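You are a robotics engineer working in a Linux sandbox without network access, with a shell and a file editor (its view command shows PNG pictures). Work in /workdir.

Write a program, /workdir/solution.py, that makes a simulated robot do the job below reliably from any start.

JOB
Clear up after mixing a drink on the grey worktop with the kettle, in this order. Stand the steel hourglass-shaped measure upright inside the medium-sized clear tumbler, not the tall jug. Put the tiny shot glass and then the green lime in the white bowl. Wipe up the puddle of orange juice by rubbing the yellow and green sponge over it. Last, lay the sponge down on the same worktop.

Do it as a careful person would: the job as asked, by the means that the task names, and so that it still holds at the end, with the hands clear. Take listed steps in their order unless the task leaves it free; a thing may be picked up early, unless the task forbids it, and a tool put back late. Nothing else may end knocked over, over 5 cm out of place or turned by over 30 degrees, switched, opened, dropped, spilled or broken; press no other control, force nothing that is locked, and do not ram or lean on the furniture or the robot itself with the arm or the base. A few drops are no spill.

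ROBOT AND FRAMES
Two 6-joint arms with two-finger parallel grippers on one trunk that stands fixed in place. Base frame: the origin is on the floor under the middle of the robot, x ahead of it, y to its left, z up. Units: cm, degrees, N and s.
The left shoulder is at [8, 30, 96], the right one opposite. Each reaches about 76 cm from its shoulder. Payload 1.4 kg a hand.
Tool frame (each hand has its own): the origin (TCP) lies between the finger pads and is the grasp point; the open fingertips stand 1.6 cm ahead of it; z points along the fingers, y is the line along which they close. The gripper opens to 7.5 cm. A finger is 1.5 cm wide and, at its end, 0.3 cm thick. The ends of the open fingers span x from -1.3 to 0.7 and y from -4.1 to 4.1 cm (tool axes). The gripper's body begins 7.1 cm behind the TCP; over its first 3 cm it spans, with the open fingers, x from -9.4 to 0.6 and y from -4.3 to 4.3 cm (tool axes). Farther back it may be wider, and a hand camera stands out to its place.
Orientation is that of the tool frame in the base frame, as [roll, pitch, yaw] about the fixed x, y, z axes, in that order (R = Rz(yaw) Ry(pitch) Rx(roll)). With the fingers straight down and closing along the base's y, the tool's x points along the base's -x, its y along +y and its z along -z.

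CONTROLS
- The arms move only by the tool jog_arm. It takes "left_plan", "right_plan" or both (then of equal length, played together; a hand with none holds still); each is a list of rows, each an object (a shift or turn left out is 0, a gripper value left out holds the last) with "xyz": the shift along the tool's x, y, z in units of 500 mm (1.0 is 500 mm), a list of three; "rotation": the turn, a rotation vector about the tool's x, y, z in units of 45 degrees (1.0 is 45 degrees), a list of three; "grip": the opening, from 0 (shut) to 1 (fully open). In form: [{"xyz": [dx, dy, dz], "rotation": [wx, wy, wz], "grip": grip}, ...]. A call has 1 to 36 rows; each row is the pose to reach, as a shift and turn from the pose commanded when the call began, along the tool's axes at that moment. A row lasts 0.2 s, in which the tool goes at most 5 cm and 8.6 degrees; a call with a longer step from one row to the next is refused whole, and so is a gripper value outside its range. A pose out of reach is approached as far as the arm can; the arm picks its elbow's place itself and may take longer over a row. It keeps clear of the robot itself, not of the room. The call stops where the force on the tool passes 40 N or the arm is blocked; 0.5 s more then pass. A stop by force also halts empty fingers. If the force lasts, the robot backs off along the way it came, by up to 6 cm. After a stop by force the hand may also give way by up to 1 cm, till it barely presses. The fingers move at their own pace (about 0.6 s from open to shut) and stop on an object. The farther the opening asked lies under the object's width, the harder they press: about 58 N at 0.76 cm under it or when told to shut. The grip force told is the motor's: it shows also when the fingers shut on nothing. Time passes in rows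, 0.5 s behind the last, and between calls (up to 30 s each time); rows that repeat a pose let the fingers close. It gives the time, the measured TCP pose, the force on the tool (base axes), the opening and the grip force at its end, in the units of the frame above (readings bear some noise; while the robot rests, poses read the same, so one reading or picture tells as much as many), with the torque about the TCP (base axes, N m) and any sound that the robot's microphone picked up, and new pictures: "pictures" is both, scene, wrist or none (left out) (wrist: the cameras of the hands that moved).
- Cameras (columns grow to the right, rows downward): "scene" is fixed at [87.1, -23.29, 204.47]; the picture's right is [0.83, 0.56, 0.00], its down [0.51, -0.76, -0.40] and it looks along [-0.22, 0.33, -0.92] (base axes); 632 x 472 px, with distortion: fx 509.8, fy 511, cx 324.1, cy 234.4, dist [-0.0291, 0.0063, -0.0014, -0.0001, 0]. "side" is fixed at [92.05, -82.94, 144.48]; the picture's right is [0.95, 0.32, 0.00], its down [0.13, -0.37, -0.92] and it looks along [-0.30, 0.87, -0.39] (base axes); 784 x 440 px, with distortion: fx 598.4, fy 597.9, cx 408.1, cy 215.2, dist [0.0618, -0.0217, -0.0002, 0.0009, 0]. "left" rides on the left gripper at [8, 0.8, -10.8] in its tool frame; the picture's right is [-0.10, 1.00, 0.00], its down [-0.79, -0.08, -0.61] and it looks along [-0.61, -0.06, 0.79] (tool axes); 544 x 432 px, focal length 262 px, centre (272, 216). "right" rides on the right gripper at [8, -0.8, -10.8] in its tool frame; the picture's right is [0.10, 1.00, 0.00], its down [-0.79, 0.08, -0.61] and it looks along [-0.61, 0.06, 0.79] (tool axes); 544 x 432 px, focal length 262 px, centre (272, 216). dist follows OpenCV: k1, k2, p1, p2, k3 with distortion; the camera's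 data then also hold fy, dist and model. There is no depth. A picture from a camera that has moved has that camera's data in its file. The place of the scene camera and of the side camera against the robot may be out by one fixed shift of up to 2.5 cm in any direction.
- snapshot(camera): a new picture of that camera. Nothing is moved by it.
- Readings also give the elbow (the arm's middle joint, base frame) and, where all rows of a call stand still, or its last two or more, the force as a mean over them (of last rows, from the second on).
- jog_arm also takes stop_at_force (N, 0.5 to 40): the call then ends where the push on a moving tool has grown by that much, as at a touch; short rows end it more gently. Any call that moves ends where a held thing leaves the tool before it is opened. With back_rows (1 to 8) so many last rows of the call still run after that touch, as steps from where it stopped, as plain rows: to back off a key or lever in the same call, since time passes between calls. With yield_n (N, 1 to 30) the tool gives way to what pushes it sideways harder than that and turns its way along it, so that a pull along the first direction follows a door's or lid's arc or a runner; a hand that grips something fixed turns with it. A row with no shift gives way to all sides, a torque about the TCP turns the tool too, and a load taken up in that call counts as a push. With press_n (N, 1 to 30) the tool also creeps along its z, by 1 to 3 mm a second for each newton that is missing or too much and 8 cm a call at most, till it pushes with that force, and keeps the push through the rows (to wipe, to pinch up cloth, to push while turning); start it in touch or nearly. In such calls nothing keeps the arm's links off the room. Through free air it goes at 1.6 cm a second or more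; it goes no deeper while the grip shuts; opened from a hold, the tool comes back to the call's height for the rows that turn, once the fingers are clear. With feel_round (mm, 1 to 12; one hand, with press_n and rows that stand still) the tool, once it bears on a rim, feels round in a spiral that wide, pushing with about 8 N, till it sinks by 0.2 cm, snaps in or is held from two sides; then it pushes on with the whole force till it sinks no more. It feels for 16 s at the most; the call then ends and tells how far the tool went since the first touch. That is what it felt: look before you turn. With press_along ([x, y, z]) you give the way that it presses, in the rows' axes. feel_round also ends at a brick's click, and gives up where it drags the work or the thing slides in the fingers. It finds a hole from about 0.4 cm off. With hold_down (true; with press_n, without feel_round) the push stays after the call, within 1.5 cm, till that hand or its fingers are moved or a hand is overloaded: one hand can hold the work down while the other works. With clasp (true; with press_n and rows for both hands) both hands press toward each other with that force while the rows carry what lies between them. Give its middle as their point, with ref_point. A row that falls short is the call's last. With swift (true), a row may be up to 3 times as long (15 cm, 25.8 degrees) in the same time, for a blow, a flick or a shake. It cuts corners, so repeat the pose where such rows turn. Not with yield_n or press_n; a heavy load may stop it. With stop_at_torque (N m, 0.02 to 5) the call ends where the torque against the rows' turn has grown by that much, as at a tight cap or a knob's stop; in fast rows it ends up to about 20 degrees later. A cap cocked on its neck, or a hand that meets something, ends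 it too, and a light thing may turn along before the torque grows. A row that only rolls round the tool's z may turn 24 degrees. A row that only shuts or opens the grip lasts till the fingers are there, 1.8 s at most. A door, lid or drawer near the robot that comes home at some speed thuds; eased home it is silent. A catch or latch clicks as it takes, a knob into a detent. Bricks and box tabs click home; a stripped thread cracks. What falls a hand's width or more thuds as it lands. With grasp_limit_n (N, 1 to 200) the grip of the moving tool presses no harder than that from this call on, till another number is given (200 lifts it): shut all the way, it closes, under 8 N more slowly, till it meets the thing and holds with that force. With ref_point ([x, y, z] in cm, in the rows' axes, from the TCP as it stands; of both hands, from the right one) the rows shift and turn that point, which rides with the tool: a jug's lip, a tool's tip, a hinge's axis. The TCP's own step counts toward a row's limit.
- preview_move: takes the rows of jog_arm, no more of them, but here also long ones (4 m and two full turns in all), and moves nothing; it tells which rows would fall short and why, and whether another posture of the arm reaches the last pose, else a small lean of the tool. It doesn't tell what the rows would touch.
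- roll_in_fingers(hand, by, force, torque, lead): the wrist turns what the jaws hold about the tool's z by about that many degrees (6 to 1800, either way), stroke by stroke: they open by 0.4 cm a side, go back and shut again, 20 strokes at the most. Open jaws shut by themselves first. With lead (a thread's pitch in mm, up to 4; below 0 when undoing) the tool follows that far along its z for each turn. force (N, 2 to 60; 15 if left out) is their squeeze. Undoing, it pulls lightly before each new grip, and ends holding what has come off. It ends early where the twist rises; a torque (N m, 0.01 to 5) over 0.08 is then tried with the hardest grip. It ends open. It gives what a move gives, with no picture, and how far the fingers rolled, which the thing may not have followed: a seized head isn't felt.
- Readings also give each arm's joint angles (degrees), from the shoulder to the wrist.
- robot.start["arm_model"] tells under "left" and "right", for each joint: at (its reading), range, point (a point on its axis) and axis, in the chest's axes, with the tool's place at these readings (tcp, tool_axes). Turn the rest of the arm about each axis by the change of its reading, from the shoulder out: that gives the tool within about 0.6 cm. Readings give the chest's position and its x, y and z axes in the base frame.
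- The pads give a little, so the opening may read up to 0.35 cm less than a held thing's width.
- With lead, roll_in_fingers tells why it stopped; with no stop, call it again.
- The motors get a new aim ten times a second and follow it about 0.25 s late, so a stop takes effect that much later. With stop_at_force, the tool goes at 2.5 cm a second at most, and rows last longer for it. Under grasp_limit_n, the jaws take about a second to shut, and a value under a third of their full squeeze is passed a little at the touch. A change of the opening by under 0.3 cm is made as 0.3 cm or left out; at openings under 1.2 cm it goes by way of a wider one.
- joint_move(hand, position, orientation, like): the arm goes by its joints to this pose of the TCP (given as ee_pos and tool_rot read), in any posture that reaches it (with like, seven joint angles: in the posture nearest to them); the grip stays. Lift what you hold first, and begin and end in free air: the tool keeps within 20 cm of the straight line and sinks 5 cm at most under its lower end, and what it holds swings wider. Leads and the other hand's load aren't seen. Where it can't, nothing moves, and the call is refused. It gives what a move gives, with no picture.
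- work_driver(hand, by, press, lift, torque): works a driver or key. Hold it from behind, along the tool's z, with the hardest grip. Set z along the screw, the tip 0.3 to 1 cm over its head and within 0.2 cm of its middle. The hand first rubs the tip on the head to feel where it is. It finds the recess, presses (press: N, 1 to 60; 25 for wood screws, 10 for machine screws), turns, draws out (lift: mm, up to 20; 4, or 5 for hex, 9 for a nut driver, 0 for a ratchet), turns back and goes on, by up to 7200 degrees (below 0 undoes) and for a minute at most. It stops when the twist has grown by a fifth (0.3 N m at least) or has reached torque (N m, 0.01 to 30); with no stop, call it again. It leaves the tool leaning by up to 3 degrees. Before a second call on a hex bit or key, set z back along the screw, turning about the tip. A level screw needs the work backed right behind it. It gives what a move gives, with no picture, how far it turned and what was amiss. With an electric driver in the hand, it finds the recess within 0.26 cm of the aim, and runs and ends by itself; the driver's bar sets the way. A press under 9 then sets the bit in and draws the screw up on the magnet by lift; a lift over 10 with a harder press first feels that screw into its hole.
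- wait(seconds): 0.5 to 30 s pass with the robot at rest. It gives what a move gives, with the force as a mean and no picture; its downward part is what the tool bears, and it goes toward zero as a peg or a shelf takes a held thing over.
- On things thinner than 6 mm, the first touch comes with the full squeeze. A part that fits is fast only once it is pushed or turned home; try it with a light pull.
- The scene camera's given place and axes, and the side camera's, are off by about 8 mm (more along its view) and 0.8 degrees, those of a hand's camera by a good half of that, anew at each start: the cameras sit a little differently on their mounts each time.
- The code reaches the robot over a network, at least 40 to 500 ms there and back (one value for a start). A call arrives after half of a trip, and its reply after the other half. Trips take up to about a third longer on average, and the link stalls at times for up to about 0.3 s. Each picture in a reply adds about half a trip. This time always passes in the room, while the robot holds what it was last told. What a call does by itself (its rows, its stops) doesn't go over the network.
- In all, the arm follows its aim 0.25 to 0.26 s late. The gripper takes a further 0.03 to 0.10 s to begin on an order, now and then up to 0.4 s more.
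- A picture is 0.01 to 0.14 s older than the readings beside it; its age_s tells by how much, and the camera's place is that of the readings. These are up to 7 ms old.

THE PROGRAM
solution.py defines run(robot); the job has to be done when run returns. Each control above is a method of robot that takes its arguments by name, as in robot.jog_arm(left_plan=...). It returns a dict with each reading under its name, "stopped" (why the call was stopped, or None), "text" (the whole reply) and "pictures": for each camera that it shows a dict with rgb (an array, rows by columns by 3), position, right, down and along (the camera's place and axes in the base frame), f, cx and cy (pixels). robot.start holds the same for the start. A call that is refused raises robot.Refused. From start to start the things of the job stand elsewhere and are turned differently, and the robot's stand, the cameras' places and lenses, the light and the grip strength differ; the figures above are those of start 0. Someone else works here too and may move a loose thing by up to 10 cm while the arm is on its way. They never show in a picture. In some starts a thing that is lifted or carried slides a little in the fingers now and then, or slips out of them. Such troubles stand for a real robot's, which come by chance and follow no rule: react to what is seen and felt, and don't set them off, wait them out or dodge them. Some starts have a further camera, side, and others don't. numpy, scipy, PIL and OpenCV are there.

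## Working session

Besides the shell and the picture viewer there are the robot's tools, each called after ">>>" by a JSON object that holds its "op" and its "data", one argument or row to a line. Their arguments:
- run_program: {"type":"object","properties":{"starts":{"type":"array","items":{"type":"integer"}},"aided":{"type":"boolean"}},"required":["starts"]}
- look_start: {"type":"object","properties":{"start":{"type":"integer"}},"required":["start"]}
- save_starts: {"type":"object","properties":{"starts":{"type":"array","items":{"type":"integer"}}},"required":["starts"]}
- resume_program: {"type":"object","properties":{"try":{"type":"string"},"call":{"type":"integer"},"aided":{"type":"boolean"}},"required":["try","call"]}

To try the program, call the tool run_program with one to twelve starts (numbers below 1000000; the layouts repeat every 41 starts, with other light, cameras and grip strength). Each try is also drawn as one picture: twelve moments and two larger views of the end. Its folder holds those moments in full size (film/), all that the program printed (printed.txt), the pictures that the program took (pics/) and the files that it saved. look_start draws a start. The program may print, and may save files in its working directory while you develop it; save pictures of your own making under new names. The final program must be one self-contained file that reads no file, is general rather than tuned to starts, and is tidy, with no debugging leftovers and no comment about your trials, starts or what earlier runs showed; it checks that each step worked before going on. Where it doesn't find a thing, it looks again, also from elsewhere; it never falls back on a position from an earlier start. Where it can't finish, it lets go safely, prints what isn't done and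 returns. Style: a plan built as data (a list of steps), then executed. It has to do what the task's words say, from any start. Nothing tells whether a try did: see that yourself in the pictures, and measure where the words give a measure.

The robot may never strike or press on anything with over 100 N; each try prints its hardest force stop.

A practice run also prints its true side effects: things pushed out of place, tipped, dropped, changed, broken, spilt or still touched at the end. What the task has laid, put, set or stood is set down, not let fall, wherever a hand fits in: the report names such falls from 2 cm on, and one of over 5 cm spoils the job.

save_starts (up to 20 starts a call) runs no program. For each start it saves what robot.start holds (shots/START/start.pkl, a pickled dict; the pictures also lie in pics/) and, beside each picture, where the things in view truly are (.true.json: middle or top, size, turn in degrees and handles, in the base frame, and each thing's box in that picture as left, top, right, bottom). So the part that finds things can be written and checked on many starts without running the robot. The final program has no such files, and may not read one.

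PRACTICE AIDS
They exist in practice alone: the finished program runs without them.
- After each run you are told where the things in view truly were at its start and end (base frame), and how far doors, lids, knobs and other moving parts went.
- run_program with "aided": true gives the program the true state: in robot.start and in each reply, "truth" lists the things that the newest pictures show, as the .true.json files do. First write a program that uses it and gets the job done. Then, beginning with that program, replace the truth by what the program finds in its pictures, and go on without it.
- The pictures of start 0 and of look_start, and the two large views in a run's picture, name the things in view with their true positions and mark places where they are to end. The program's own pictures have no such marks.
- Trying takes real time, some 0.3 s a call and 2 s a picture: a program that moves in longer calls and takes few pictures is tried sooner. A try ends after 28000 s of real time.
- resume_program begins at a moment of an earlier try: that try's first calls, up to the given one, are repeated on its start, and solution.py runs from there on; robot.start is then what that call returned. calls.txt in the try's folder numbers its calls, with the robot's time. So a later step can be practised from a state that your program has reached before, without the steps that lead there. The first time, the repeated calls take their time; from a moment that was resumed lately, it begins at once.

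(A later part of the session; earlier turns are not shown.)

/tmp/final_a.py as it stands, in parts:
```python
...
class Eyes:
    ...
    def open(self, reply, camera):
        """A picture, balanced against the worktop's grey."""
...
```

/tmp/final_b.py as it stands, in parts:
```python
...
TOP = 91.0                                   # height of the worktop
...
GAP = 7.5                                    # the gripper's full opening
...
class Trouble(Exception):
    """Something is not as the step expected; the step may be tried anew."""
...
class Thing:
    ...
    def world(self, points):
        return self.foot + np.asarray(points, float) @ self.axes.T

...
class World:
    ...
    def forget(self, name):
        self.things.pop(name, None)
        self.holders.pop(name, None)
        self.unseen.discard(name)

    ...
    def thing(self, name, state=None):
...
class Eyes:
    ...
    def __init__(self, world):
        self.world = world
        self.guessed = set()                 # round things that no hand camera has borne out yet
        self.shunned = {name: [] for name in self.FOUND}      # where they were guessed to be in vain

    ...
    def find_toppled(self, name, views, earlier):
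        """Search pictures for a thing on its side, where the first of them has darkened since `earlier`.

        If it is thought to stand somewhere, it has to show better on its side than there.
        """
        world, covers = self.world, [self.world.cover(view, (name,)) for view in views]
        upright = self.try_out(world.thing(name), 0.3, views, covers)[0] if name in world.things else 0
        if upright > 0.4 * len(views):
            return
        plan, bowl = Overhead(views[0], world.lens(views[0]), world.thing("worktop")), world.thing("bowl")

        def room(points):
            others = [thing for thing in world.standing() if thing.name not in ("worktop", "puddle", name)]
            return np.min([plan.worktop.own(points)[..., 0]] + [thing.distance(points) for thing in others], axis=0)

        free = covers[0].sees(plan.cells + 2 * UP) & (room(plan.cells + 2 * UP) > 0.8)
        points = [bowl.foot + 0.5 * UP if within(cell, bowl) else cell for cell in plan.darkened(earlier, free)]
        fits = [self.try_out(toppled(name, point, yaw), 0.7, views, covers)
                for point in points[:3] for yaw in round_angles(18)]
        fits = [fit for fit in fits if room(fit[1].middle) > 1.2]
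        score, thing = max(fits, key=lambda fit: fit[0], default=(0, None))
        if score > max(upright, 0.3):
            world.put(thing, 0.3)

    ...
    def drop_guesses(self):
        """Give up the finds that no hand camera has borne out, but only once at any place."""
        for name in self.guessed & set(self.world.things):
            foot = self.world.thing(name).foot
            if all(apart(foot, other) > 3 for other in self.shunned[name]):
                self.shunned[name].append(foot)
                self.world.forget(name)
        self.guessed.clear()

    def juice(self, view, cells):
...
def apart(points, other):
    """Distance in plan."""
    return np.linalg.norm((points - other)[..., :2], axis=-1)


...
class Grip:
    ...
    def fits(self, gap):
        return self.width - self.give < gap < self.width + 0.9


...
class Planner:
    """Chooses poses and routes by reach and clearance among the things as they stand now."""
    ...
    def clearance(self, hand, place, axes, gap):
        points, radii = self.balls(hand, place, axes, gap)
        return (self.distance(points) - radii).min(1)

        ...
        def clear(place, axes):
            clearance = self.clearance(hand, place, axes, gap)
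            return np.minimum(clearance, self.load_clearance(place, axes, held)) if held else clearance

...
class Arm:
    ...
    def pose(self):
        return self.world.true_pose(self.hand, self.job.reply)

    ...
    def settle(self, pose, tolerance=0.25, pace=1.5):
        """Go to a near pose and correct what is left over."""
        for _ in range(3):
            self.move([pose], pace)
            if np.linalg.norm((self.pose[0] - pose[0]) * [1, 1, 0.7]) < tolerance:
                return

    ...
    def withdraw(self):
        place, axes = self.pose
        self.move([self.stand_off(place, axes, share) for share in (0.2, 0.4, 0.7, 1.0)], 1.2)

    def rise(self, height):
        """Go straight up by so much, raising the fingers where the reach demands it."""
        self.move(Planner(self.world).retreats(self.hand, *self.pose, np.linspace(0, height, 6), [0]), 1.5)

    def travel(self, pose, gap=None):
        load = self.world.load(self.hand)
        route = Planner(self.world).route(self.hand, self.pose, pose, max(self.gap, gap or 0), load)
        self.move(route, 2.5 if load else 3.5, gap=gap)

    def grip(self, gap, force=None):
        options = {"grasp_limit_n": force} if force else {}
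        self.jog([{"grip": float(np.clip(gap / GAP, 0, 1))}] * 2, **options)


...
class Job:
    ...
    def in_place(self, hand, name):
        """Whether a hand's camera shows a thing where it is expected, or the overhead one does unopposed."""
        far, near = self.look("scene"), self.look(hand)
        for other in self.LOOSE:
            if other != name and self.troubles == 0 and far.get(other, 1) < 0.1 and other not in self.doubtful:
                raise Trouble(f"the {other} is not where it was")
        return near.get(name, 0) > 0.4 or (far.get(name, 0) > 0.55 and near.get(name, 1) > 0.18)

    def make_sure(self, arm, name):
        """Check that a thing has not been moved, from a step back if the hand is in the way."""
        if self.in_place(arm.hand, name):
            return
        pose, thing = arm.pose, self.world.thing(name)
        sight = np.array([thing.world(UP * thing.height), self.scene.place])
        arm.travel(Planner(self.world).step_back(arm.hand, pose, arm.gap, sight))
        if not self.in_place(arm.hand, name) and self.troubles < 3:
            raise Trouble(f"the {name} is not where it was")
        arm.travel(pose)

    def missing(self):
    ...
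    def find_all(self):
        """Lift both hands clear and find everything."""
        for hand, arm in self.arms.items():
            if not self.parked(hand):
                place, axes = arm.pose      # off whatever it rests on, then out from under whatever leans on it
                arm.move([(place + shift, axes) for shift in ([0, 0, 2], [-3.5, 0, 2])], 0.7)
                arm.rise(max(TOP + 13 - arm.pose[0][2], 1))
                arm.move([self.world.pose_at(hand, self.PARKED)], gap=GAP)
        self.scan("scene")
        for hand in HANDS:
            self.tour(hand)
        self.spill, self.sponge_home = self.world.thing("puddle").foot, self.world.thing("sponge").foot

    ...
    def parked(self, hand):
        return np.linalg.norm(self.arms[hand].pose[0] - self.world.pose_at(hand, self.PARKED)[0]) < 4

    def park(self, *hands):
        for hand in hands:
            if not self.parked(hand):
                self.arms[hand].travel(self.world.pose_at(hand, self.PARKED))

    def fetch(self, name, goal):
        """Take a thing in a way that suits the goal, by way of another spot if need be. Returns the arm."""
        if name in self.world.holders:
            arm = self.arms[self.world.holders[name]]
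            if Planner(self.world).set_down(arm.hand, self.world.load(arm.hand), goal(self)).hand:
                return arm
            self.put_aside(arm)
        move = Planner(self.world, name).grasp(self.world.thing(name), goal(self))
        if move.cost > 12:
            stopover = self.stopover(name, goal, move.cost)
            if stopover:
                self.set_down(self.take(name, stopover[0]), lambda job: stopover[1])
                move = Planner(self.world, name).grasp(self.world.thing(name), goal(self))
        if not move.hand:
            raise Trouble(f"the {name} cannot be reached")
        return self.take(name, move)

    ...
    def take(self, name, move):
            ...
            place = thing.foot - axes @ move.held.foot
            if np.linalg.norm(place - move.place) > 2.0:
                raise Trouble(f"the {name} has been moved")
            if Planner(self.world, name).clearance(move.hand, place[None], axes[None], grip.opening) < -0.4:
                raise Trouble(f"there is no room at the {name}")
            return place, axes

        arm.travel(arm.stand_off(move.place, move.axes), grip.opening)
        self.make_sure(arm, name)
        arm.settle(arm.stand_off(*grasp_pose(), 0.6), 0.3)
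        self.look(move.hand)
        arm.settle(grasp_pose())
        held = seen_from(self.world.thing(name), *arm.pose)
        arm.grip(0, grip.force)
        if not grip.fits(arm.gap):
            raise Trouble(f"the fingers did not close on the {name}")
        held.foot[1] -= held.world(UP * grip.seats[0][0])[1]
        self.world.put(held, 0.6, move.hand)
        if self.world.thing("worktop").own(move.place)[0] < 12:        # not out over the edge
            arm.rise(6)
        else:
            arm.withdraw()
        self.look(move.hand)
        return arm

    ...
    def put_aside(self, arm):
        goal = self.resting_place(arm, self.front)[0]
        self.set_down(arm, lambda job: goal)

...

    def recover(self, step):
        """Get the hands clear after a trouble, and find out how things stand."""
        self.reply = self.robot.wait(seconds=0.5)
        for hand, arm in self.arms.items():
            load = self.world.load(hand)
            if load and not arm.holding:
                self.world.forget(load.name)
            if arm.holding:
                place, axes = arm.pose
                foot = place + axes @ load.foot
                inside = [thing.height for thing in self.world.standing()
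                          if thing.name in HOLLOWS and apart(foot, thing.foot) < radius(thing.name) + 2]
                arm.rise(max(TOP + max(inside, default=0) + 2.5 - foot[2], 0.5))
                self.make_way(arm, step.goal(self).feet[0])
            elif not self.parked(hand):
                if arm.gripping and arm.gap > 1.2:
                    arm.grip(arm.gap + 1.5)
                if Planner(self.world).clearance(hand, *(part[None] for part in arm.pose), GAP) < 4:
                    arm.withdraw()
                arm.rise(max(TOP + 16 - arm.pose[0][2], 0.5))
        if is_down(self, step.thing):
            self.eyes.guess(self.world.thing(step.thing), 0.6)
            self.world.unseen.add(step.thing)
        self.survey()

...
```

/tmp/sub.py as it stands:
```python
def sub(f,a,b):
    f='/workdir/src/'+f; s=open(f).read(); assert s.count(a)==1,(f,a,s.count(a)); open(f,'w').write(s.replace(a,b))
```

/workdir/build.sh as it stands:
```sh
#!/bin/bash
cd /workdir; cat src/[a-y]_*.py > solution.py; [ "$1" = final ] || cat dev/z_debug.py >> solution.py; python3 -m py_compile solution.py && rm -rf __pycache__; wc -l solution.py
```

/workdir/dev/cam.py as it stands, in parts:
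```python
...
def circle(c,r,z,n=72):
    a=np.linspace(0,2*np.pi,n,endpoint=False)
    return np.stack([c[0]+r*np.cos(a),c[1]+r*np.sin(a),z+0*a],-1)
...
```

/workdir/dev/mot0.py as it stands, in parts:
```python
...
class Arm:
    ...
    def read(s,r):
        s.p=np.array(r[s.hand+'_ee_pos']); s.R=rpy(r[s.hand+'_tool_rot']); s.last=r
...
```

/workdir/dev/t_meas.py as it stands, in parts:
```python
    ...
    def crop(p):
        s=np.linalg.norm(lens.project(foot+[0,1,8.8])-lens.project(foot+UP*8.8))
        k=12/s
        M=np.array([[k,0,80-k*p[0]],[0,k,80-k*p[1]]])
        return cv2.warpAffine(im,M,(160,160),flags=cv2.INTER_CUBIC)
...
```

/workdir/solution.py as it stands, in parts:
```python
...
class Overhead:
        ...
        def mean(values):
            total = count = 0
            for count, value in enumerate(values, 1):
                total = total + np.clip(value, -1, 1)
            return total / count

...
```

View /workdir/v/f130.png

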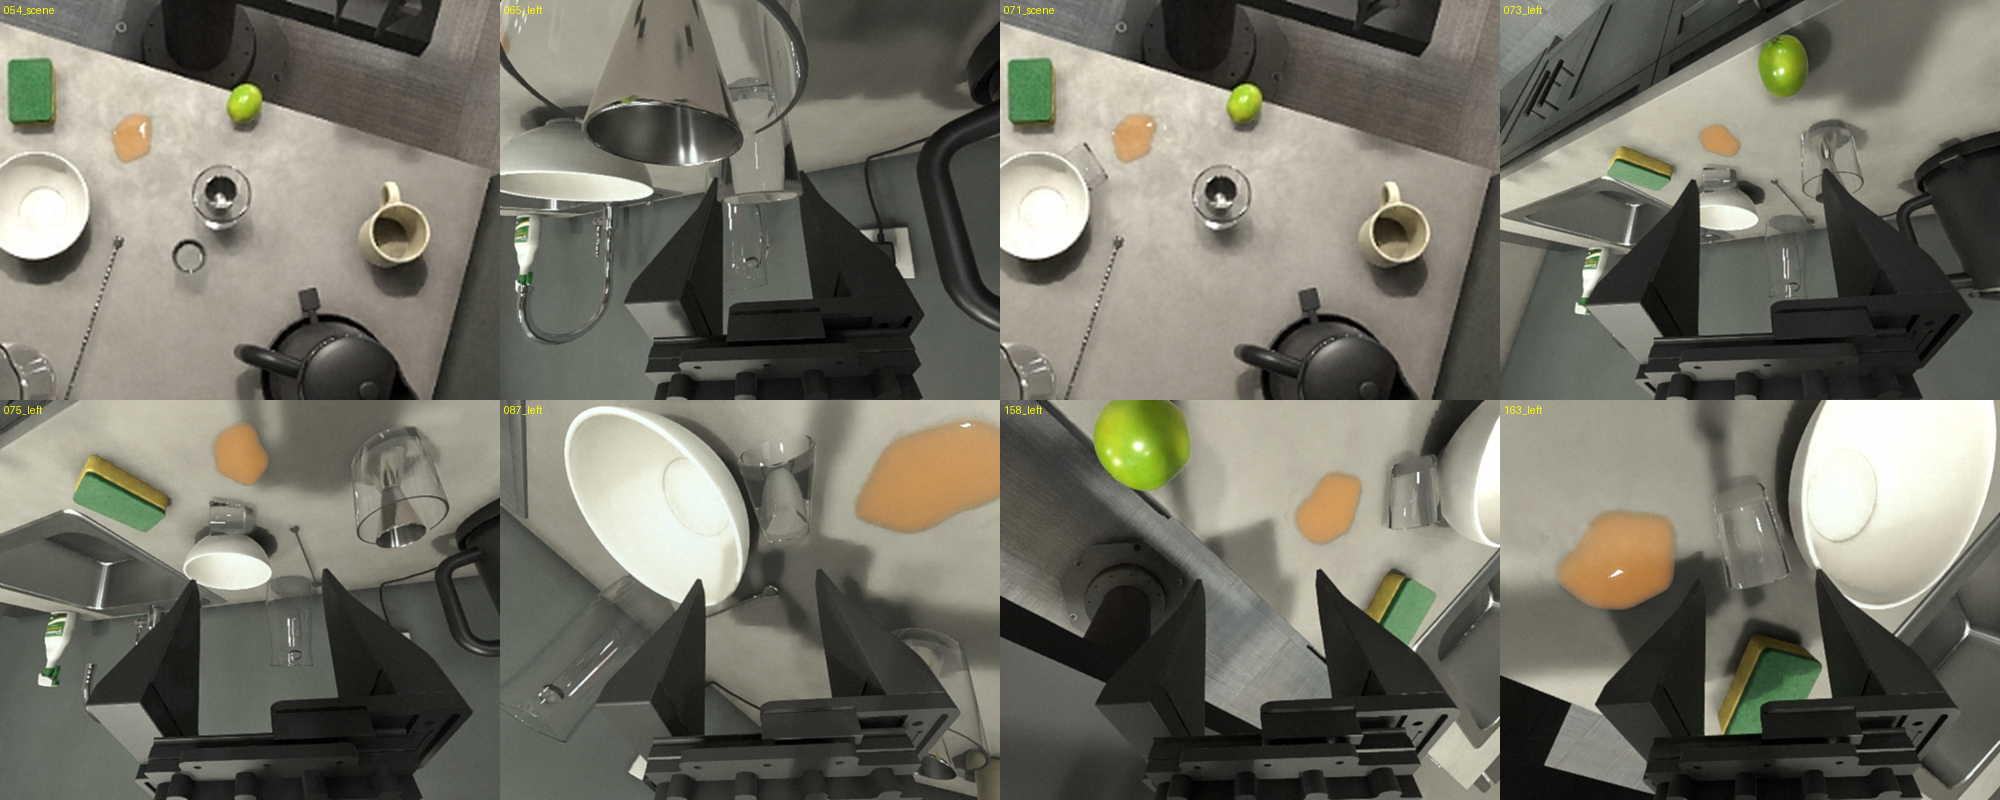

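```bash
cd /workdir; ls -ld --time-style=full-iso runs/032_*/film.png runs/031_*/film.png | awk '{print $7,$9}' | sort; python3 - <<'E'
from PIL import Image, ImageDraw
N=['090_left','113_left','135_left','169_left','173_scene','176_left','186_scene','188_left','203_left','206_left','214_scene','228_left','236_scene','272_left','295_left']
im=Image.new('RGB',(5*400,3*320))
for k,n in enumerate(N):
    a=Image.open(f'runs/032_start130/pics/{n}.png').convert('RGB')
    a=a.crop((200,130,480,354)).resize((400,320),Image.LANCZOS) if 'scene' in n else a.resize((400,320))
    ImageDraw.Draw(a).text((4,4),n,fill=(255,255,0))
    im.paste(a,((k%5)*400,(k//5)*320))
im.save('v/f130b.png')
E
grep -n "^class Arm" -A175 solution.py; sed -n 1099,1135p solution.py
```

```text
00:00:00.000000000 runs/031_start109/film.png
00:00:00.000000000 runs/031_start110/film.png
00:00:00.000000000 runs/031_start111/film.png
00:00:00.000000000 runs/031_start112/film.png
00:00:00.000000000 runs/031_start113/film.png
00:00:00.000000000 runs/031_start114/film.png
00:00:00.000000000 runs/031_start115/film.png
00:00:00.000000000 runs/031_start116/film.png
00:00:00.000000000 runs/031_start117/film.png
00:00:00.000000000 runs/031_start118/film.png
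00:00:00.000000000 runs/031_start119/film.png
00:00:00.000000000 runs/031_start120/film.png
00:00:00.000000000 runs/032_start121/film.png
00:00:00.000000000 runs/032_start124/film.png
00:00:00.000000000 runs/032_start125/film.png
00:00:00.000000000 runs/032_start126/film.png
00:00:00.000000000 runs/032_start127/film.png
00:00:00.000000000 runs/032_start129/film.png
00:00:00.000000000 runs/032_start130/film.png
00:00:00.000000000 runs/032_start131/film.png
00:00:00.000000000 runs/032_start40/film.png
00:00:00.000000000 runs/032_start62/film.png
00:00:00.000000000 runs/032_start81/film.png
1381:class Arm:
1382-    """Drives one hand to true poses, making up for its joints' friction and sag."""
1383-
1384-    FRICTION = np.array([0.2, 0.55, 0.5, 0.4, 0.3, 0.27])      # by how much each joint trails
1385-
1386-    def __init__(self, job, hand):
1387-        self.job, self.world, self.hand = job, job.world, hand
1388-        self.kinematics = job.world.kinematics[hand]
1389-        self.trim = np.zeros(6)
1390-        self.start_afresh()
1391-
1392-    def start_afresh(self):
1393-        self.command = tool_pose(self.job.reply, self.hand)
1394-        self.aim, self.way = self.joints, np.zeros(6)
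1395-
1396-    @property
1397-    def joints(self):
1398-        return self.kinematics.inverse(*tool_pose(self.job.reply, self.hand))[0]
1399-
1400-    @property
1401-    def pose(self):
1402-        return self.world.true_pose(self.hand, self.job.reply)
1403-
1404-    @property
1405-    def gap(self):
1406-        return self.job.reply[self.hand + "_finger_gap"]
1407-
1408-    @property
1409-    def gripping(self):
1410-        return self.job.reply[self.hand + "_grasp_force"] > 2
1411-
1412-    @property
1413-    def holding(self):
1414-        load = self.world.load(self.hand)
1415-        return bool(load) and self.gripping and self.gap > 1.2
1416-
1417-    def jog(self, rows, **options):
1418-        """Play these rows. Returns why the arm stopped short, or None."""
1419-        reply = self.job.reply = self.job.robot.jog_arm(**{self.hand + "_plan": rows}, **options)
1420-        stopped = reply["stopped"] or ("out of reach" if "out of reach" in reply["text"] else None)
1421-        if stopped:
1422-            self.start_afresh()
1423-        return stopped
1424-
1425-    def follow(self, poses, pace=3.5, gap=None, learn=True, **options):
1426-        """Go through these poses at `pace` cm a row. Returns why the arm stopped short, or None."""
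1427-        goals, commands = [self.world.read_joints(self.hand, *pose) for pose in poses], []
1428-        if abs(goals - np.clip(goals, *self.kinematics.range.T)).max() > 6:
1429-            raise Trouble(f"the {self.hand} arm cannot take that posture")
1430-        for goal in goals:
1431-            places, axes = self.kinematics.forward(np.linspace(self.aim, goal, 9))
1432-            shift = np.linalg.norm(np.diff(places, axis=0), axis=1).max()
1433-            angle = np.linalg.norm(turn_of(axes[1:] @ axes[:-1].transpose(0, 2, 1)), axis=1).max()
1434-            steps = int(8 * max(shift, angle / 1.7) / pace) + 1
1435-            self.way = np.clip(self.way + (goal - self.aim) / 0.15, -1, 1)
1436-            commands += list(np.linspace(self.aim, goal, steps + 1)[1:] + self.trim + self.way * self.FRICTION)
1437-            self.aim = goal
1438-        commands = np.clip(commands + commands[-1:], *self.kinematics.range.T)
1439-        commands[:, 2] = np.maximum(commands[:, 2], self.kinematics.bend + 10)
1440-        commands = self.limited(list(zip(*self.kinematics.forward(commands))))
1441-        for first in range(0, len(commands), 36):
1442-            place, axes = self.command
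1443-            rows = [{"xyz": (axes.T @ (p - place) / 50).tolist(), "rotation": (turn_of(axes.T @ a) / 45).tolist()}
1444-                    for p, a in commands[first:first + 36]]
1445-            if gap is not None:
1446-                rows[0]["grip"] = min(gap / GAP, 1.0)
1447-            stopped = self.jog(rows, **options)
1448-            if stopped:
1449-                return stopped
1450-            self.command = commands[first:first + 36][-1]
1451-        if learn:
1452-            self.trim = np.clip(self.trim + 0.7 * (self.aim - self.joints), -2, 2)
1453-        return None
1454-
1455-    def limited(self, commands):
1456-        """The commands with steps put in wherever one is longer than a row may be."""
1457-        result = [self.command]
1458-        for place, axes in commands:
1459-            last_place, last_axes = result[-1]
1460-            rotation = turn_of(last_axes.T @ axes)
1461-            steps = int(max(np.linalg.norm(place - last_place) / 4.8, np.linalg.norm(rotation) / 8.3)) + 1
1462-            result += [(last_place + (place - last_place) * k / steps, last_axes @ turn(rotation * k / steps))
1463-                       for k in range(1, steps + 1)]
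1464-        return result[1:]
1465-
1466-    def move(self, poses, pace=3.5, **options):
1467-        stopped = self.follow(poses, pace, **options)
1468-        if stopped and "blocked" in stopped:                 # friction alone can look like that, once
1469-            nearest = np.argmin([np.linalg.norm(place - self.pose[0]) for place, _ in poses])
1470-            stopped = self.follow(poses[nearest:], pace, **options)
1471-        if stopped:
1472-            raise Trouble(f"the {self.hand} arm was stopped: {stopped}")
1473-        if self.world.load(self.hand) and not self.holding:
1474-            raise Trouble(f"the {self.hand} hand has lost its load")
1475-
1476-    def settle(self, pose, tolerance=0.25, pace=1.5):
1477-        """Go to a near pose and correct what is left over."""
1478-        for _ in range(3):
1479-            self.move([pose], pace)
1480-            if np.linalg.norm((self.pose[0] - pose[0]) * [1, 1, 0.7]) < tolerance:
1481-                return
1482-
1483-    def stand_off(self, place, axes, share=1.0):
1484-        return Planner(self.world).stand_off(self.hand, place, axes, share)
1485-
1486-    def withdraw(self):
1487-        place, axes = self.pose
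1488-        self.move([self.stand_off(place, axes, share) for share in (0.2, 0.4, 0.7, 1.0)], 1.2)
1489-
1490-    def rise(self, height):
1491-        """Go straight up by so much, raising the fingers where the reach demands it."""
1492-        self.move(Planner(self.world).retreats(self.hand, *self.pose, np.linspace(0, height, 6), [0]), 1.5)
1493-
1494-    def travel(self, pose, gap=None):
1495-        load = self.world.load(self.hand)
1496-        route = Planner(self.world).route(self.hand, self.pose, pose, max(self.gap, gap or 0), load)
1497-        self.move(route, 2.5 if load else 3.5, gap=gap)
1498-
1499-    def grip(self, gap, force=None):
1500-        options = {"grasp_limit_n": force} if force else {}
1501-        self.jog([{"grip": float(np.clip(gap / GAP, 0, 1))}] * 2, **options)
1502-
1503-
1504-# -------------------------------------------------------------------------------------------- goals
1505-
1506-def in_tumbler(job):
1507-    """In the middle of its floor, or a little nearer and higher where the reach demands it."""
1508-    tumbler, (floor, _) = job.world.thing("tumbler"), HOLLOWS["tumbler"][0]
1509-    shifts = grid([0, -0.6], [0], [0, 0.8])
1510-    feet = tumbler.foot + UP * floor + shifts
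1511-    return Goal(feet, 3.5 * abs(shifts).sum(1), TOP + tumbler.height + 1.8, (0, -4, 4), "tumbler")
1512-
1513-
1514-def at_side_of_bowl(job):
1515-    """On the bowl's floor, at the side that leaves the most room for setting the lime down."""
1516-    bowl = job.world.thing("bowl")
1517-    feet = bowl.foot + UP * HOLLOWS["bowl"][0][0] + 1.7 * compass(round_angles(8))
1518-    if job.lime_costs is None:
1519-        planner, costs = Planner(job.world, "lime"), []
1520-        for foot in feet:
1521-            glass = planner.things["shot glass"] = Thing("shot glass", foot, np.eye(3))
1522-            costs.append(min(planner.grasp(job.world.thing("lime"), low_in_bowl(job, glass)).cost, 25))
1523-        job.lime_costs = 0.7 * (np.array(costs) - min(costs))
1524-    return Goal(feet, job.lime_costs, TOP + bowl.height + 2.0, (0, -4, 4), "bowl")
1525-
1526-
1527-def low_in_bowl(job, glass=None):
1528-    """Against the bowl's wall, as low as it goes without pushing the shot glass."""
1529-    bowl, glass = job.world.thing("bowl"), glass or job.world.thing("shot glass")
1530-    columns = bowl.foot + (np.arange(2.4, 4.3, 0.3)[:, None, None] * compass(round_angles(24))).reshape(-1, 3)
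1531-    middles = columns[:, None] + np.outer(np.arange(3.3, 9, 0.1), UP)
1532-    lowest = middles[np.arange(len(middles)), (bowl.distance(middles) > LIME[2] + 0.1).argmax(1)]
1533-    axis = glass.world(np.outer(np.linspace(0, glass.height, 5), UP))
1534-    overlap = np.maximum(LIME[2] + radius("shot glass") + 0.2 - apart(lowest[:, None], axis).min(1), 0)
1535-    best = np.argsort(3 * lowest[:, 2] + 8 * overlap)[:20]
1536-    middles = np.vstack([lowest[best] + UP * lift for lift in (0.0, 0.5, 1.1, 2.0)])
1537-    costs = np.interp(middles[:, 2] - TOP, [3.3, 5.2, 9], [0, 5.7, 28]) + 8 * np.tile(overlap[best], 4)
1538-    return Goal(middles - UP * LIME[2], costs - costs.min(), TOP + bowl.height + 2.5, (0, -15, 15, -30, 30), "bowl")
1539-
1540-
1541-def on_puddle(job):
1542-    middle = job.world.thing("puddle").foot if "puddle" in job.world.things else job.wet.mean(0)
1543-    shifts = np.vstack([np.zeros(3), 1.5 * compass(round_angles(6))])
1544-    return Goal(middle + shifts, np.linalg.norm(shifts, axis=1), TOP + 3.0, strokes=2.2 * compass(round_angles(12)))
1545-
1546-
1547-def free_spots(job, name, near):
1548-    """Bare places in the front part of the worktop, the nearer to a point the better."""
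1549-    worktop, room = job.world.thing("worktop"), 7.0 if name == "sponge" else 5.5
1550-    feet = worktop.world(grid(np.arange(room + 2, 22, 3), np.arange(room + 1 - WORKTOP[1], -12, 3), [0]))
1551-    clear = np.min([apart(feet, job.spill) - 4] + [thing.distance(feet + 3 * UP) for thing in job.world.standing()
1552-                                                   if thing.name not in ("worktop", "puddle", name)], axis=0)
1553-    costs = np.where(clear > room, apart(feet, near) / 12 + np.maximum(room + 3 - clear, 0) / 2, np.inf)
1554-    best = np.argsort(costs)[:min(np.isfinite(costs).sum(), 60)]
1555-    if not len(best):
1556-        raise Trouble(f"there is no bare spot for the {name}")

@dataclass(frozen=True)
class Grip:
    """How a thing is held."""
    seats: tuple                             # (height of a point on its axis, how far that is ahead of the TCP, cost)
    width: float
    force: float
    skews: tuple = ()                        # allowed angles between the hand's heading and its long axis
    sways: tuple = (0,)                      # allowed slopes of the line along which the fingers close
    give: float = 1.3                        # by how much the fingers may close beyond its width
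    low_seats: tuple = ()                    # further seats for when it lies on its side

    @property
    def opening(self):
        return min(self.width + 2.2, GAP)

    def fits(self, gap):
        return self.width - self.give < gap < self.width + 0.9


GRIPS = {
    "measure": Grip(((7.8, 0, 0), (8.4, 0.1, 1), (8.5, 0.8, 2.5)), 4.2, 35, low_seats=((0.8, 0.3, 3), (0.8, 1, 6))),
    "shot glass": Grip(((4.5, 0, 0), (5.3, 0.1, 1.2), (5.7, 0.7, 3), (5.9, 1.5, 8)), 4.6, 35,
                       low_seats=((3.5, 0.3, 0), (2.2, 0.3, 1), (1.0, 0.3, 2.5), (1.0, 1, 5))),
    "lime": Grip(((2.5, 0.2, 0), (2.7, 0.7, 1.2)), 4.75, 25, (0, -15, 15, -30, 30), (0, -12, 12)),
    "sponge": Grip(((2.4, 0, 0),), 6.2, 12, (0,), (0, -10, 10, -20, 20), 4.4),
}


@dataclass
class Goal:
    """Places where a thing may be set down."""
    feet: np.ndarray
    costs: np.ndarray
    entry: float                             # height of its foot from which it goes straight down
    tilts: tuple = (0,)                      # by how much it may be tilted as it is let go
    support: str = "worktop"
```

View /workdir/v/f130b.png

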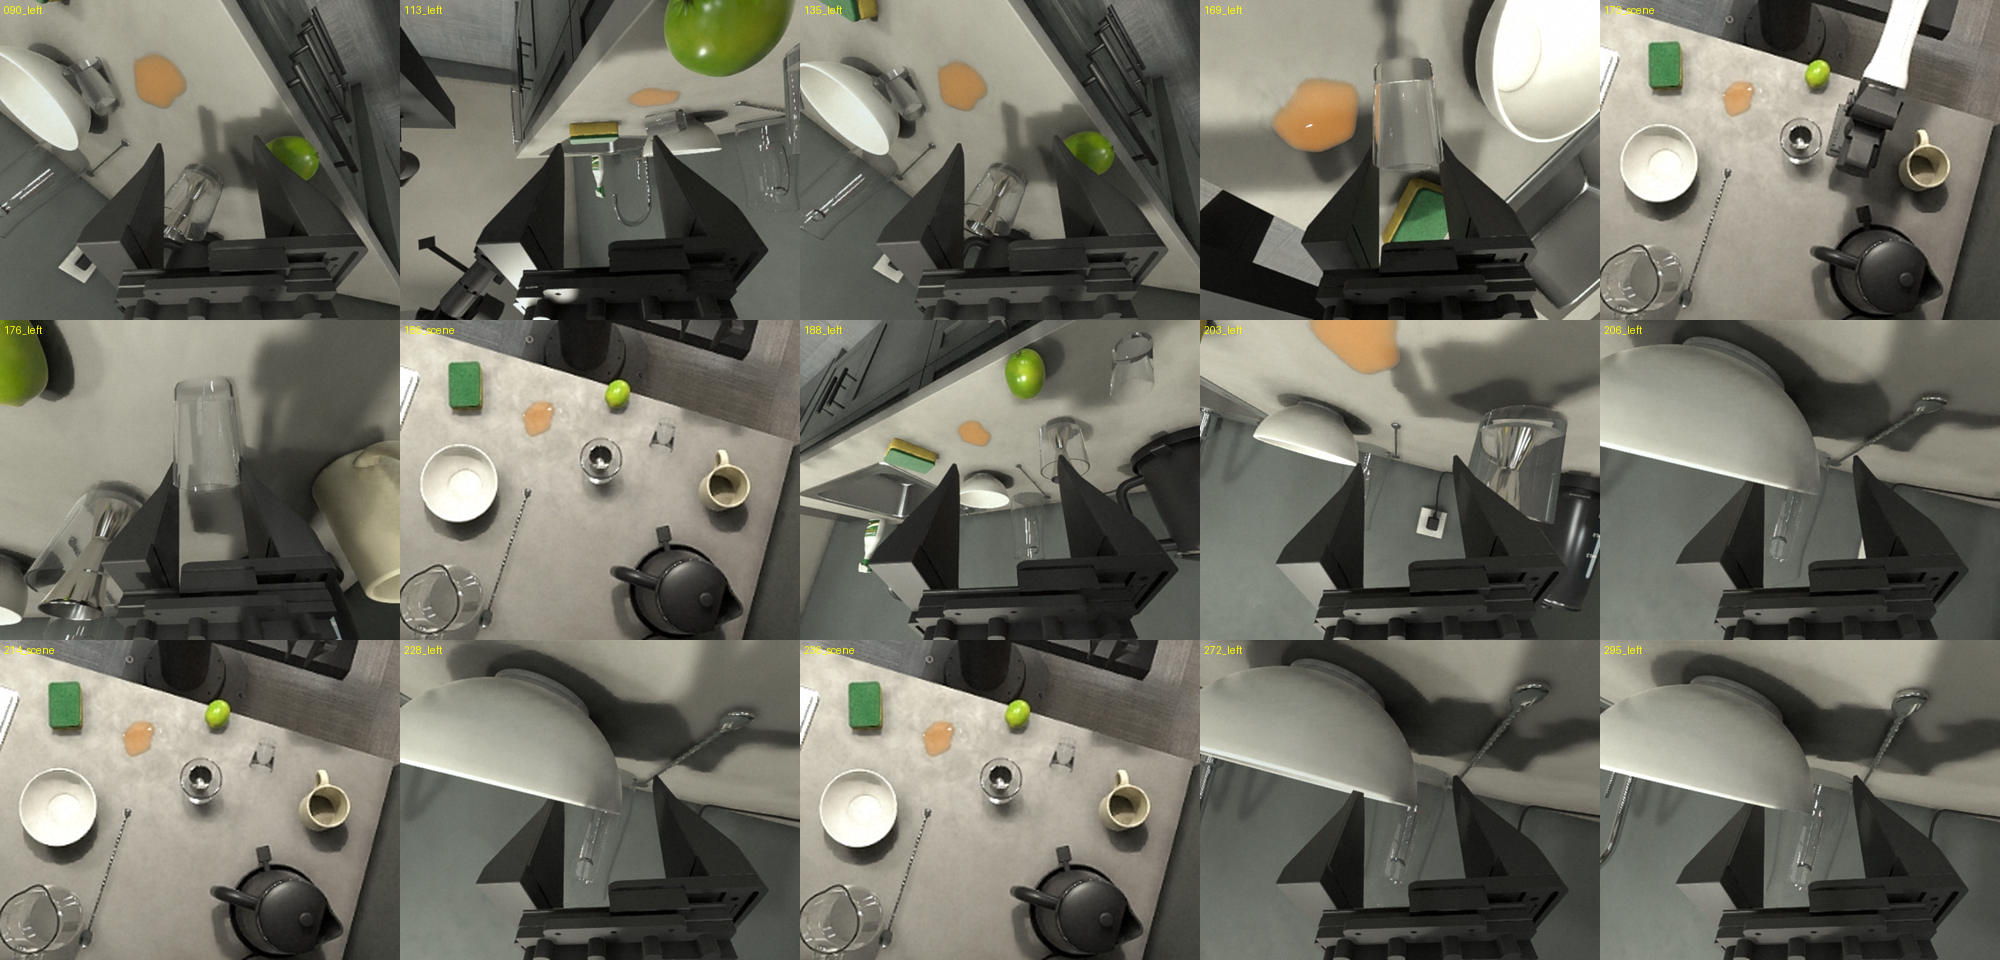

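```bash
cd /workdir; grep -n "class Overhead" -A22 solution.py; grep -n "def resting_places" -A16 solution.py; python3 - <<'E'
import cv2, numpy as np
def L(n):
    a=np.log(cv2.imread(f'runs/032_start130/pics/{n}_scene.png').astype('f4')+6).mean(-1); return a-np.median(a[230:300,300:400])
b=L('054'); ims=[]
for n in ('071','186','236'):
    d=b-L(n)
    row=[]
    for nm,ch in (('dark',cv2.GaussianBlur(d,(0,0),5)),('abs',cv2.GaussianBlur(abs(cv2.GaussianBlur(d,(0,0),0.8)),(0,0),5))):
        c=ch[170:330,200:470].copy(); out=[]
        row.append(cv2.resize(np.clip(c*1500,0,255).astype('u1'),None,fx=2,fy=2))
        for k in range(5):
            y,x=np.unravel_index(c.argmax(),c.shape); out.append(f'({x+200},{y+170}) {c.max():.3f}'); cv2.circle(c,(int(x),int(y)),18,0,-1)
        print(n,nm,out, 'median %.3f'%np.median(ch[170:330,200:470]))
    ims.append(np.vstack(row))
cv2.imwrite('v/chg.png',np.hstack(ims))
E
```

```text
474:class Overhead:
475-    """A picture redrawn as a plan of the worktop, and the finders that work on such plans."""
476-
477-    STEP = 0.25
478-    MARGIN = 3.0
479-
480-    def __init__(self, view, lens, worktop):
481-        self.view, self.lens, self.worktop = view, lens, worktop
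482-        self.xs = np.arange(-self.MARGIN, WORKTOP[0], self.STEP)
483-        self.ys = np.arange(-WORKTOP[1] - self.MARGIN, 0, self.STEP)
484-        self.cells = worktop.world(grid(self.xs, self.ys, [0])).reshape(len(self.xs), len(self.ys), 3)
485-
486-    def plan(self, name, height):
487-        return sample(self.view.maps[name], self.lens.project(self.cells + UP * height))
488-
489-    def circles(self, name, height, radii, count=24):
490-        """For each direction in turn, plans of the values that lie at these radii from each cell."""
491-        fine = self.STEP / 2
492-        pad = int(max(radii) / fine) + 2
493-        xs, ys = (v[0] + fine * np.arange(-pad, 2 * len(v) + pad) for v in (self.xs, self.ys))
494-        pixels = self.lens.project(self.worktop.world(grid(xs[::4], ys[::4], [height])))
495-        pixels = pixels.reshape(len(xs[::4]), len(ys[::4]), 2).astype(np.float32)
496-        pixels = cv2.warpAffine(pixels, np.eye(2, 3) * 4, (len(ys), len(xs)), borderMode=cv2.BORDER_REPLICATE)
1560:def resting_places(job, name, near):
1561-    """Goals on the bare worktop, the best first: upright, then with more leeway, then on its side."""
1562-    spots = free_spots(job, name, near)
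1563-    goals = [spots] + [replace(spots, drop=drop, tilts=(0, -tilt, tilt))
1564-                       for drop, tilt in ((0.3, 5), (0.8, 10), (1.5, 10))]
1565-    for yaw in (180, 150, -150, 120, -120, 90, -90, 45, -45, 0) * (name in PROFILES):
1566-        rest = toppled(name, np.zeros(3), yaw)
1567-        goals.append(replace(spots, feet=spots.feet + rest.foot, axes=rest.axes, tilts=(0, -10, 10)))
1568-    return goals
1569-
1570-
1571-def on_worktop(job):
1572-    return free_spots(job, "sponge", job.sponge_home)
1573-
1574-
1575-# ---------------------------------------------------------------------------------------------- job
1576-
071 dark ['(279,220) 0.138', '(421,203) 0.093', '(273,203) 0.090', '(302,194) 0.067', '(343,170) 0.031'] median 0.015
071 abs ['(323,253) 0.310', '(326,271) 0.137', '(279,220) 0.137', '(402,197) 0.103', '(421,203) 0.095'] median 0.017
186 dark ['(246,278) 0.804', '(263,272) 0.342', '(228,275) 0.325', '(248,225) 0.285', '(386,215) 0.245'] median 0.015
186 abs ['(248,265) 1.168', '(238,280) 0.636', '(230,262) 0.600', '(264,256) 0.561', '(258,280) 0.435'] median 0.017
236 dark ['(248,280) 0.900', '(230,279) 0.400', '(265,274) 0.399', '(248,228) 0.333', '(386,215) 0.248'] median 0.014
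236 abs ['(251,265) 1.282', '(241,280) 0.902', '(233,263) 0.683', '(266,255) 0.640', '(260,281) 0.508'] median 0.017
```

View /workdir/v/chg.png

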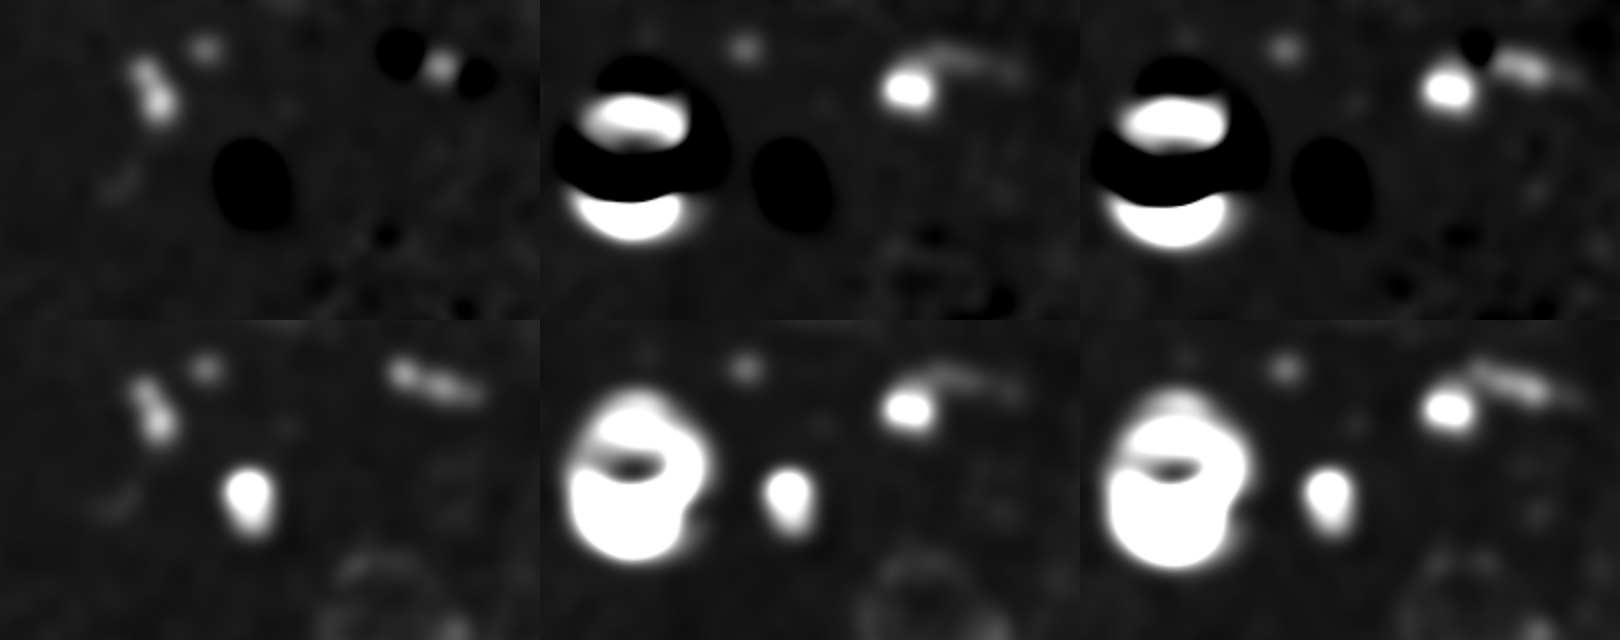

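```bash
cd /tmp; cp -r /workdir/src /tmp/src_b; python3 - <<'E'
from sub import sub
import glob,os
os.chdir('/workdir')
def S(old,new):
    hits=[f for f in glob.glob('src/*.py') if old in open(f).read()]
    assert len(hits)==1,(old,hits)
    t=open(hits[0]).read(); assert t.count(old)==1,old
    open(hits[0],'w').write(t.replace(old,new))
S("for point in points[:3] for yaw","for point in points[:8] for yaw")
S("self.shunned = {name: [] for name in self.FOUND}      # where","self.shunned = {name: [] for name in self.ORDER}      # where")
S('''            foot = self.world.thing(name).foot
            if all(apart(foot, other) > 3 for other in self.shunned[name]):
                self.shunned[name].append(foot)
                self.world.forget(name)
        self.guessed.clear()
''','''            if all(apart(self.world.thing(name).foot, other) > 3 for other in self.shunned[name]):
                self.shun(name)
        self.guessed.clear()

    def shun(self, name):
        """Forget a thing that is not where it seemed to be, and be slow to find it there again."""
        self.shunned[name].append(self.world.thing(name).foot)
        self.world.forget(name)
''')
S('''        """Check that a thing has not been moved, from a step back if the hand is in the way."""
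        if self.in_place(arm.hand, name):
            return
''','''        """Check that a thing has not been moved, from a step back if the hand is in the way.

        Returns whether it was seen: after several troubles, one that shows poorly is still felt for.
        """
        if self.in_place(arm.hand, name):
            return True
''')
S('''        if not self.in_place(arm.hand, name) and self.troubles < 3:
            raise Trouble(f"the {name} is not where it was")
        arm.travel(pose)
''','''        seen = self.in_place(arm.hand, name)
        if not seen and self.troubles < 3:
            raise Trouble(f"the {name} is not where it was")
        arm.travel(pose)
        return seen
''')
S('''        self.make_sure(arm, name)
        arm.settle(''','''        seen = self.make_sure(arm, name)
        arm.settle(''')
S('''        if not grip.fits(arm.gap):
            raise''','''        if not grip.fits(arm.gap):
            arm.grip(grip.opening)
            if not seen:
                self.eyes.shun(name)
            raise''')
S('''    def recover(self, step):
''','''    def back_off(self, arm):
        """Draw a hand that holds no load back and up."""
        load = self.world.load(arm.hand)
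        if load:
            self.world.forget(load.name)
        if not self.parked(arm.hand):
            if arm.gripping:
                arm.grip(arm.gap + 1.5)
            if Planner(self.world).clearance(arm.hand, *(part[None] for part in arm.pose), GAP) < 4:
                arm.withdraw()
            arm.rise(max(TOP + 16 - arm.pose[0][2], 0.5))

    def recover(self, step):
''')
S('''        for hand, arm in self.arms.items():
            load = self.world.load(hand)
            if load and not arm.holding:
                self.world.forget(load.name)
            if arm.holding:
                place, axes = arm.pose
                foot = place + axes @ load.foot
''','''        for hand, arm in self.arms.items():
            if arm.holding:
                place, axes = arm.pose
                foot = place + axes @ self.world.load(hand).foot
''')
S('''            elif not self.parked(hand):
                if arm.gripping and arm.gap > 1.2:
                    arm.grip(arm.gap + 1.5)
                if Planner(self.world).clearance(hand, *(part[None] for part in arm.pose), GAP) < 4:
                    arm.withdraw()
                arm.rise(max(TOP + 16 - arm.pose[0][2], 0.5))
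''','''            else:
                self.back_off(arm)
''')
S('''                    self.put_aside(arm)
                self.park(hand)
''','''                    self.put_aside(arm)
                else:
                    self.back_off(arm)
                self.park(hand)
''')
E
cd /workdir; ./build.sh final; diff /tmp/final_b.py solution.py; awk 'length>120' solution.py; python3 -m pyflakes solution.py 2>&1 | head; grep -n "def forget" -A10 solution.py; grep -n "def thing" -A8 solution.py; cp solution.py /tmp/final_c.py; ./build.sh
```

```text
1980 solution.py
932c932
<         self.shunned = {name: [] for name in self.FOUND}      # where they were guessed to be in vain
---
>         self.shunned = {name: [] for name in self.ORDER}      # where they were guessed to be in vain
1022c1022
<                 for point in points[:3] for yaw in round_angles(18)]
---
>                 for point in points[:8] for yaw in round_angles(18)]
1045,1048c1045,1046
<             foot = self.world.thing(name).foot
<             if all(apart(foot, other) > 3 for other in self.shunned[name]):
<                 self.shunned[name].append(foot)
<                 self.world.forget(name)
---
>             if all(apart(self.world.thing(name).foot, other) > 3 for other in self.shunned[name]):
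>                 self.shun(name)
1050a1049,1053
>     def shun(self, name):
>         """Forget a thing that is not where it seemed to be, and be slow to find it there again."""
>         self.shunned[name].append(self.world.thing(name).foot)
>         self.world.forget(name)
> 
1616c1619,1622
<         """Check that a thing has not been moved, from a step back if the hand is in the way."""
---
>         """Check that a thing has not been moved, from a step back if the hand is in the way.
> 
>         Returns whether it was seen: after several troubles, one that shows poorly is still felt for.
>         """
1618c1624
<             return
---
>             return True
1622c1628,1629
<         if not self.in_place(arm.hand, name) and self.troubles < 3:
---
>         seen = self.in_place(arm.hand, name)
>         if not seen and self.troubles < 3:
1624a1632
>         return seen
1756c1764
<         self.make_sure(arm, name)
---
>         seen = self.make_sure(arm, name)
1762a1771,1773
>             arm.grip(grip.opening)
>             if not seen:
>                 self.eyes.shun(name)
1858a1870,1881
>     def back_off(self, arm):
>         """Draw a hand that holds no load back and up."""
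>         load = self.world.load(arm.hand)
>         if load:
>             self.world.forget(load.name)
>         if not self.parked(arm.hand):
>             if arm.gripping:
>                 arm.grip(arm.gap + 1.5)
>             if Planner(self.world).clearance(arm.hand, *(part[None] for part in arm.pose), GAP) < 4:
>                 arm.withdraw()
>             arm.rise(max(TOP + 16 - arm.pose[0][2], 0.5))
> 
1863,1865d1885
<             load = self.world.load(hand)
<             if load and not arm.holding:
<                 self.world.forget(load.name)
1868c1888
<                 foot = place + axes @ load.foot
---
>                 foot = place + axes @ self.world.load(hand).foot
1873,1878c1893,1894
<             elif not self.parked(hand):
<                 if arm.gripping and arm.gap > 1.2:
<                     arm.grip(arm.gap + 1.5)
<                 if Planner(self.world).clearance(hand, *(part[None] for part in arm.pose), GAP) < 4:
<                     arm.withdraw()
<                 arm.rise(max(TOP + 16 - arm.pose[0][2], 0.5))
---
>             else:
>                 self.back_off(arm)
1907a1924,1925
>                 else:
>                     self.back_off(arm)
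python3.13: No module named pyflakes
700:    def forget(self, name):
701-        self.things.pop(name, None)
702-        self.holders.pop(name, None)
703-        self.unseen.discard(name)
704-
705-    def freedom(self, name):
706-        """The shifts and turns that a thing can make, for each centimetre of doubt."""
707-        if name in self.holders:             # it slides mainly along its own upright axis
708-            return np.array([0.3, 0.04, 1, 0, 5, 0])
709-        thing = self.things[name]
710-        raised = name == "lime" and thing.foot[2] > TOP + 0.5
714:    def thing(self, name, state=None):
715-        if name not in self.things:
716-            raise Trouble(f"the {name} is not to be seen")
717-        change, thing = (self.state if state is None else state)[self.slots[name]], self.things[name]
718-        rotation, foot = turn(change[3:]), thing.foot + change[:3]
719-        if name in self.holders:
720-            closing, upright = np.array([0, 1, 0]), thing.axes[:, 2]
721-            foot = rotation @ (thing.foot + change[:3] @ [np.cross(closing, upright), closing, upright])
722-        return Thing(name, foot, rotation @ thing.axes, thing.border)
2077 solution.py
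```

>>> {"op": "run_program", "data": {
  "starts": [130]
}}

```text
start 130: the program ran to its end; ended at 409 s after 146 calls; force stops 0; side effects: none; picture: runs/033_start130/film.png
truly, at the start (base frame, cm): spirit measure middle [45.7, 31.3, 95.4], turned -25.0 degrees; tumbler top [51.7, 19.4, 92.5], turned 107.0 degrees; shot glass middle [60.7, 17.6, 94.0], turned -111.0 degrees; cereal bowl middle [60.5, -4.7, 94.4], turned -90.0 degrees; lime middle [36.8, 18.5, 93.4]; sponge middle [44.3, -12.0, 92.6]; left wet bar worktop top [65.8, 18.1, 91.0], turned -90.0 degrees; mug middle [48.0, 43.0, 95.7], turned -160.0 degrees; whisky tumbler middle [51.7, 19.4, 95.4], turned 107.0 degrees; kettle switch middle [61.3, 35.3, 94.8], turned to 0.0 degrees (shut 0.0, open 14.0); top wet bar drawer middle [59.5, 23.8, 78.7], slid to 0.0 (shut 0.0, open 47.5); second wet bar drawer middle [59.5, 23.8, 64.1], slid to 0.0 (shut 0.0, open 47.5); kettle base middle [71.0, 40.8, 92.1], turned -90.0 degrees; kettle middle [71.0, 37.7, 102.4], turned -90.0 degrees
truly, at the end (base frame, cm): spirit measure middle [51.3, 19.3, 96.9], turned -39.0 degrees; tumbler top [51.7, 19.4, 92.5], turned 107.0 degrees; shot glass middle [59.5, -3.1, 94.9], turned -142.0 degrees; cereal bowl middle [60.5, -4.7, 94.4], turned -90.0 degrees; lime middle [62.1, -6.9, 94.5]; sponge middle [43.8, -10.9, 92.6]; left wet bar worktop top [65.8, 18.1, 91.0], turned -90.0 degrees; mug middle [48.0, 43.0, 95.7], turned -160.0 degrees; whisky tumbler middle [51.7, 19.4, 95.4], turned 107.0 degrees; kettle switch middle [61.3, 35.3, 94.8], turned to 0.0 degrees (shut 0.0, open 14.0)
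truly, parts that move: kettle switch turns from 0 (shut) to 14 (open) degrees: 0 at the start, 0 to 0 on the way, 0 at the end; top wet bar drawer slides from 0 (shut) to 475 (open) mm: 0 at the start, 0 to 0 on the way, 0 at the end; second wet bar drawer slides from 0 (shut) to 475 (open) mm: 0 at the start, 0 to 0 on the way, 0 at the end; kettle lid turns from 0 (shut) to 82 (open) degrees: -0 at the start, -0 to -0 on the way, -0 at the end
put the shot glass in the bowl: the shot glass is not where it was
```

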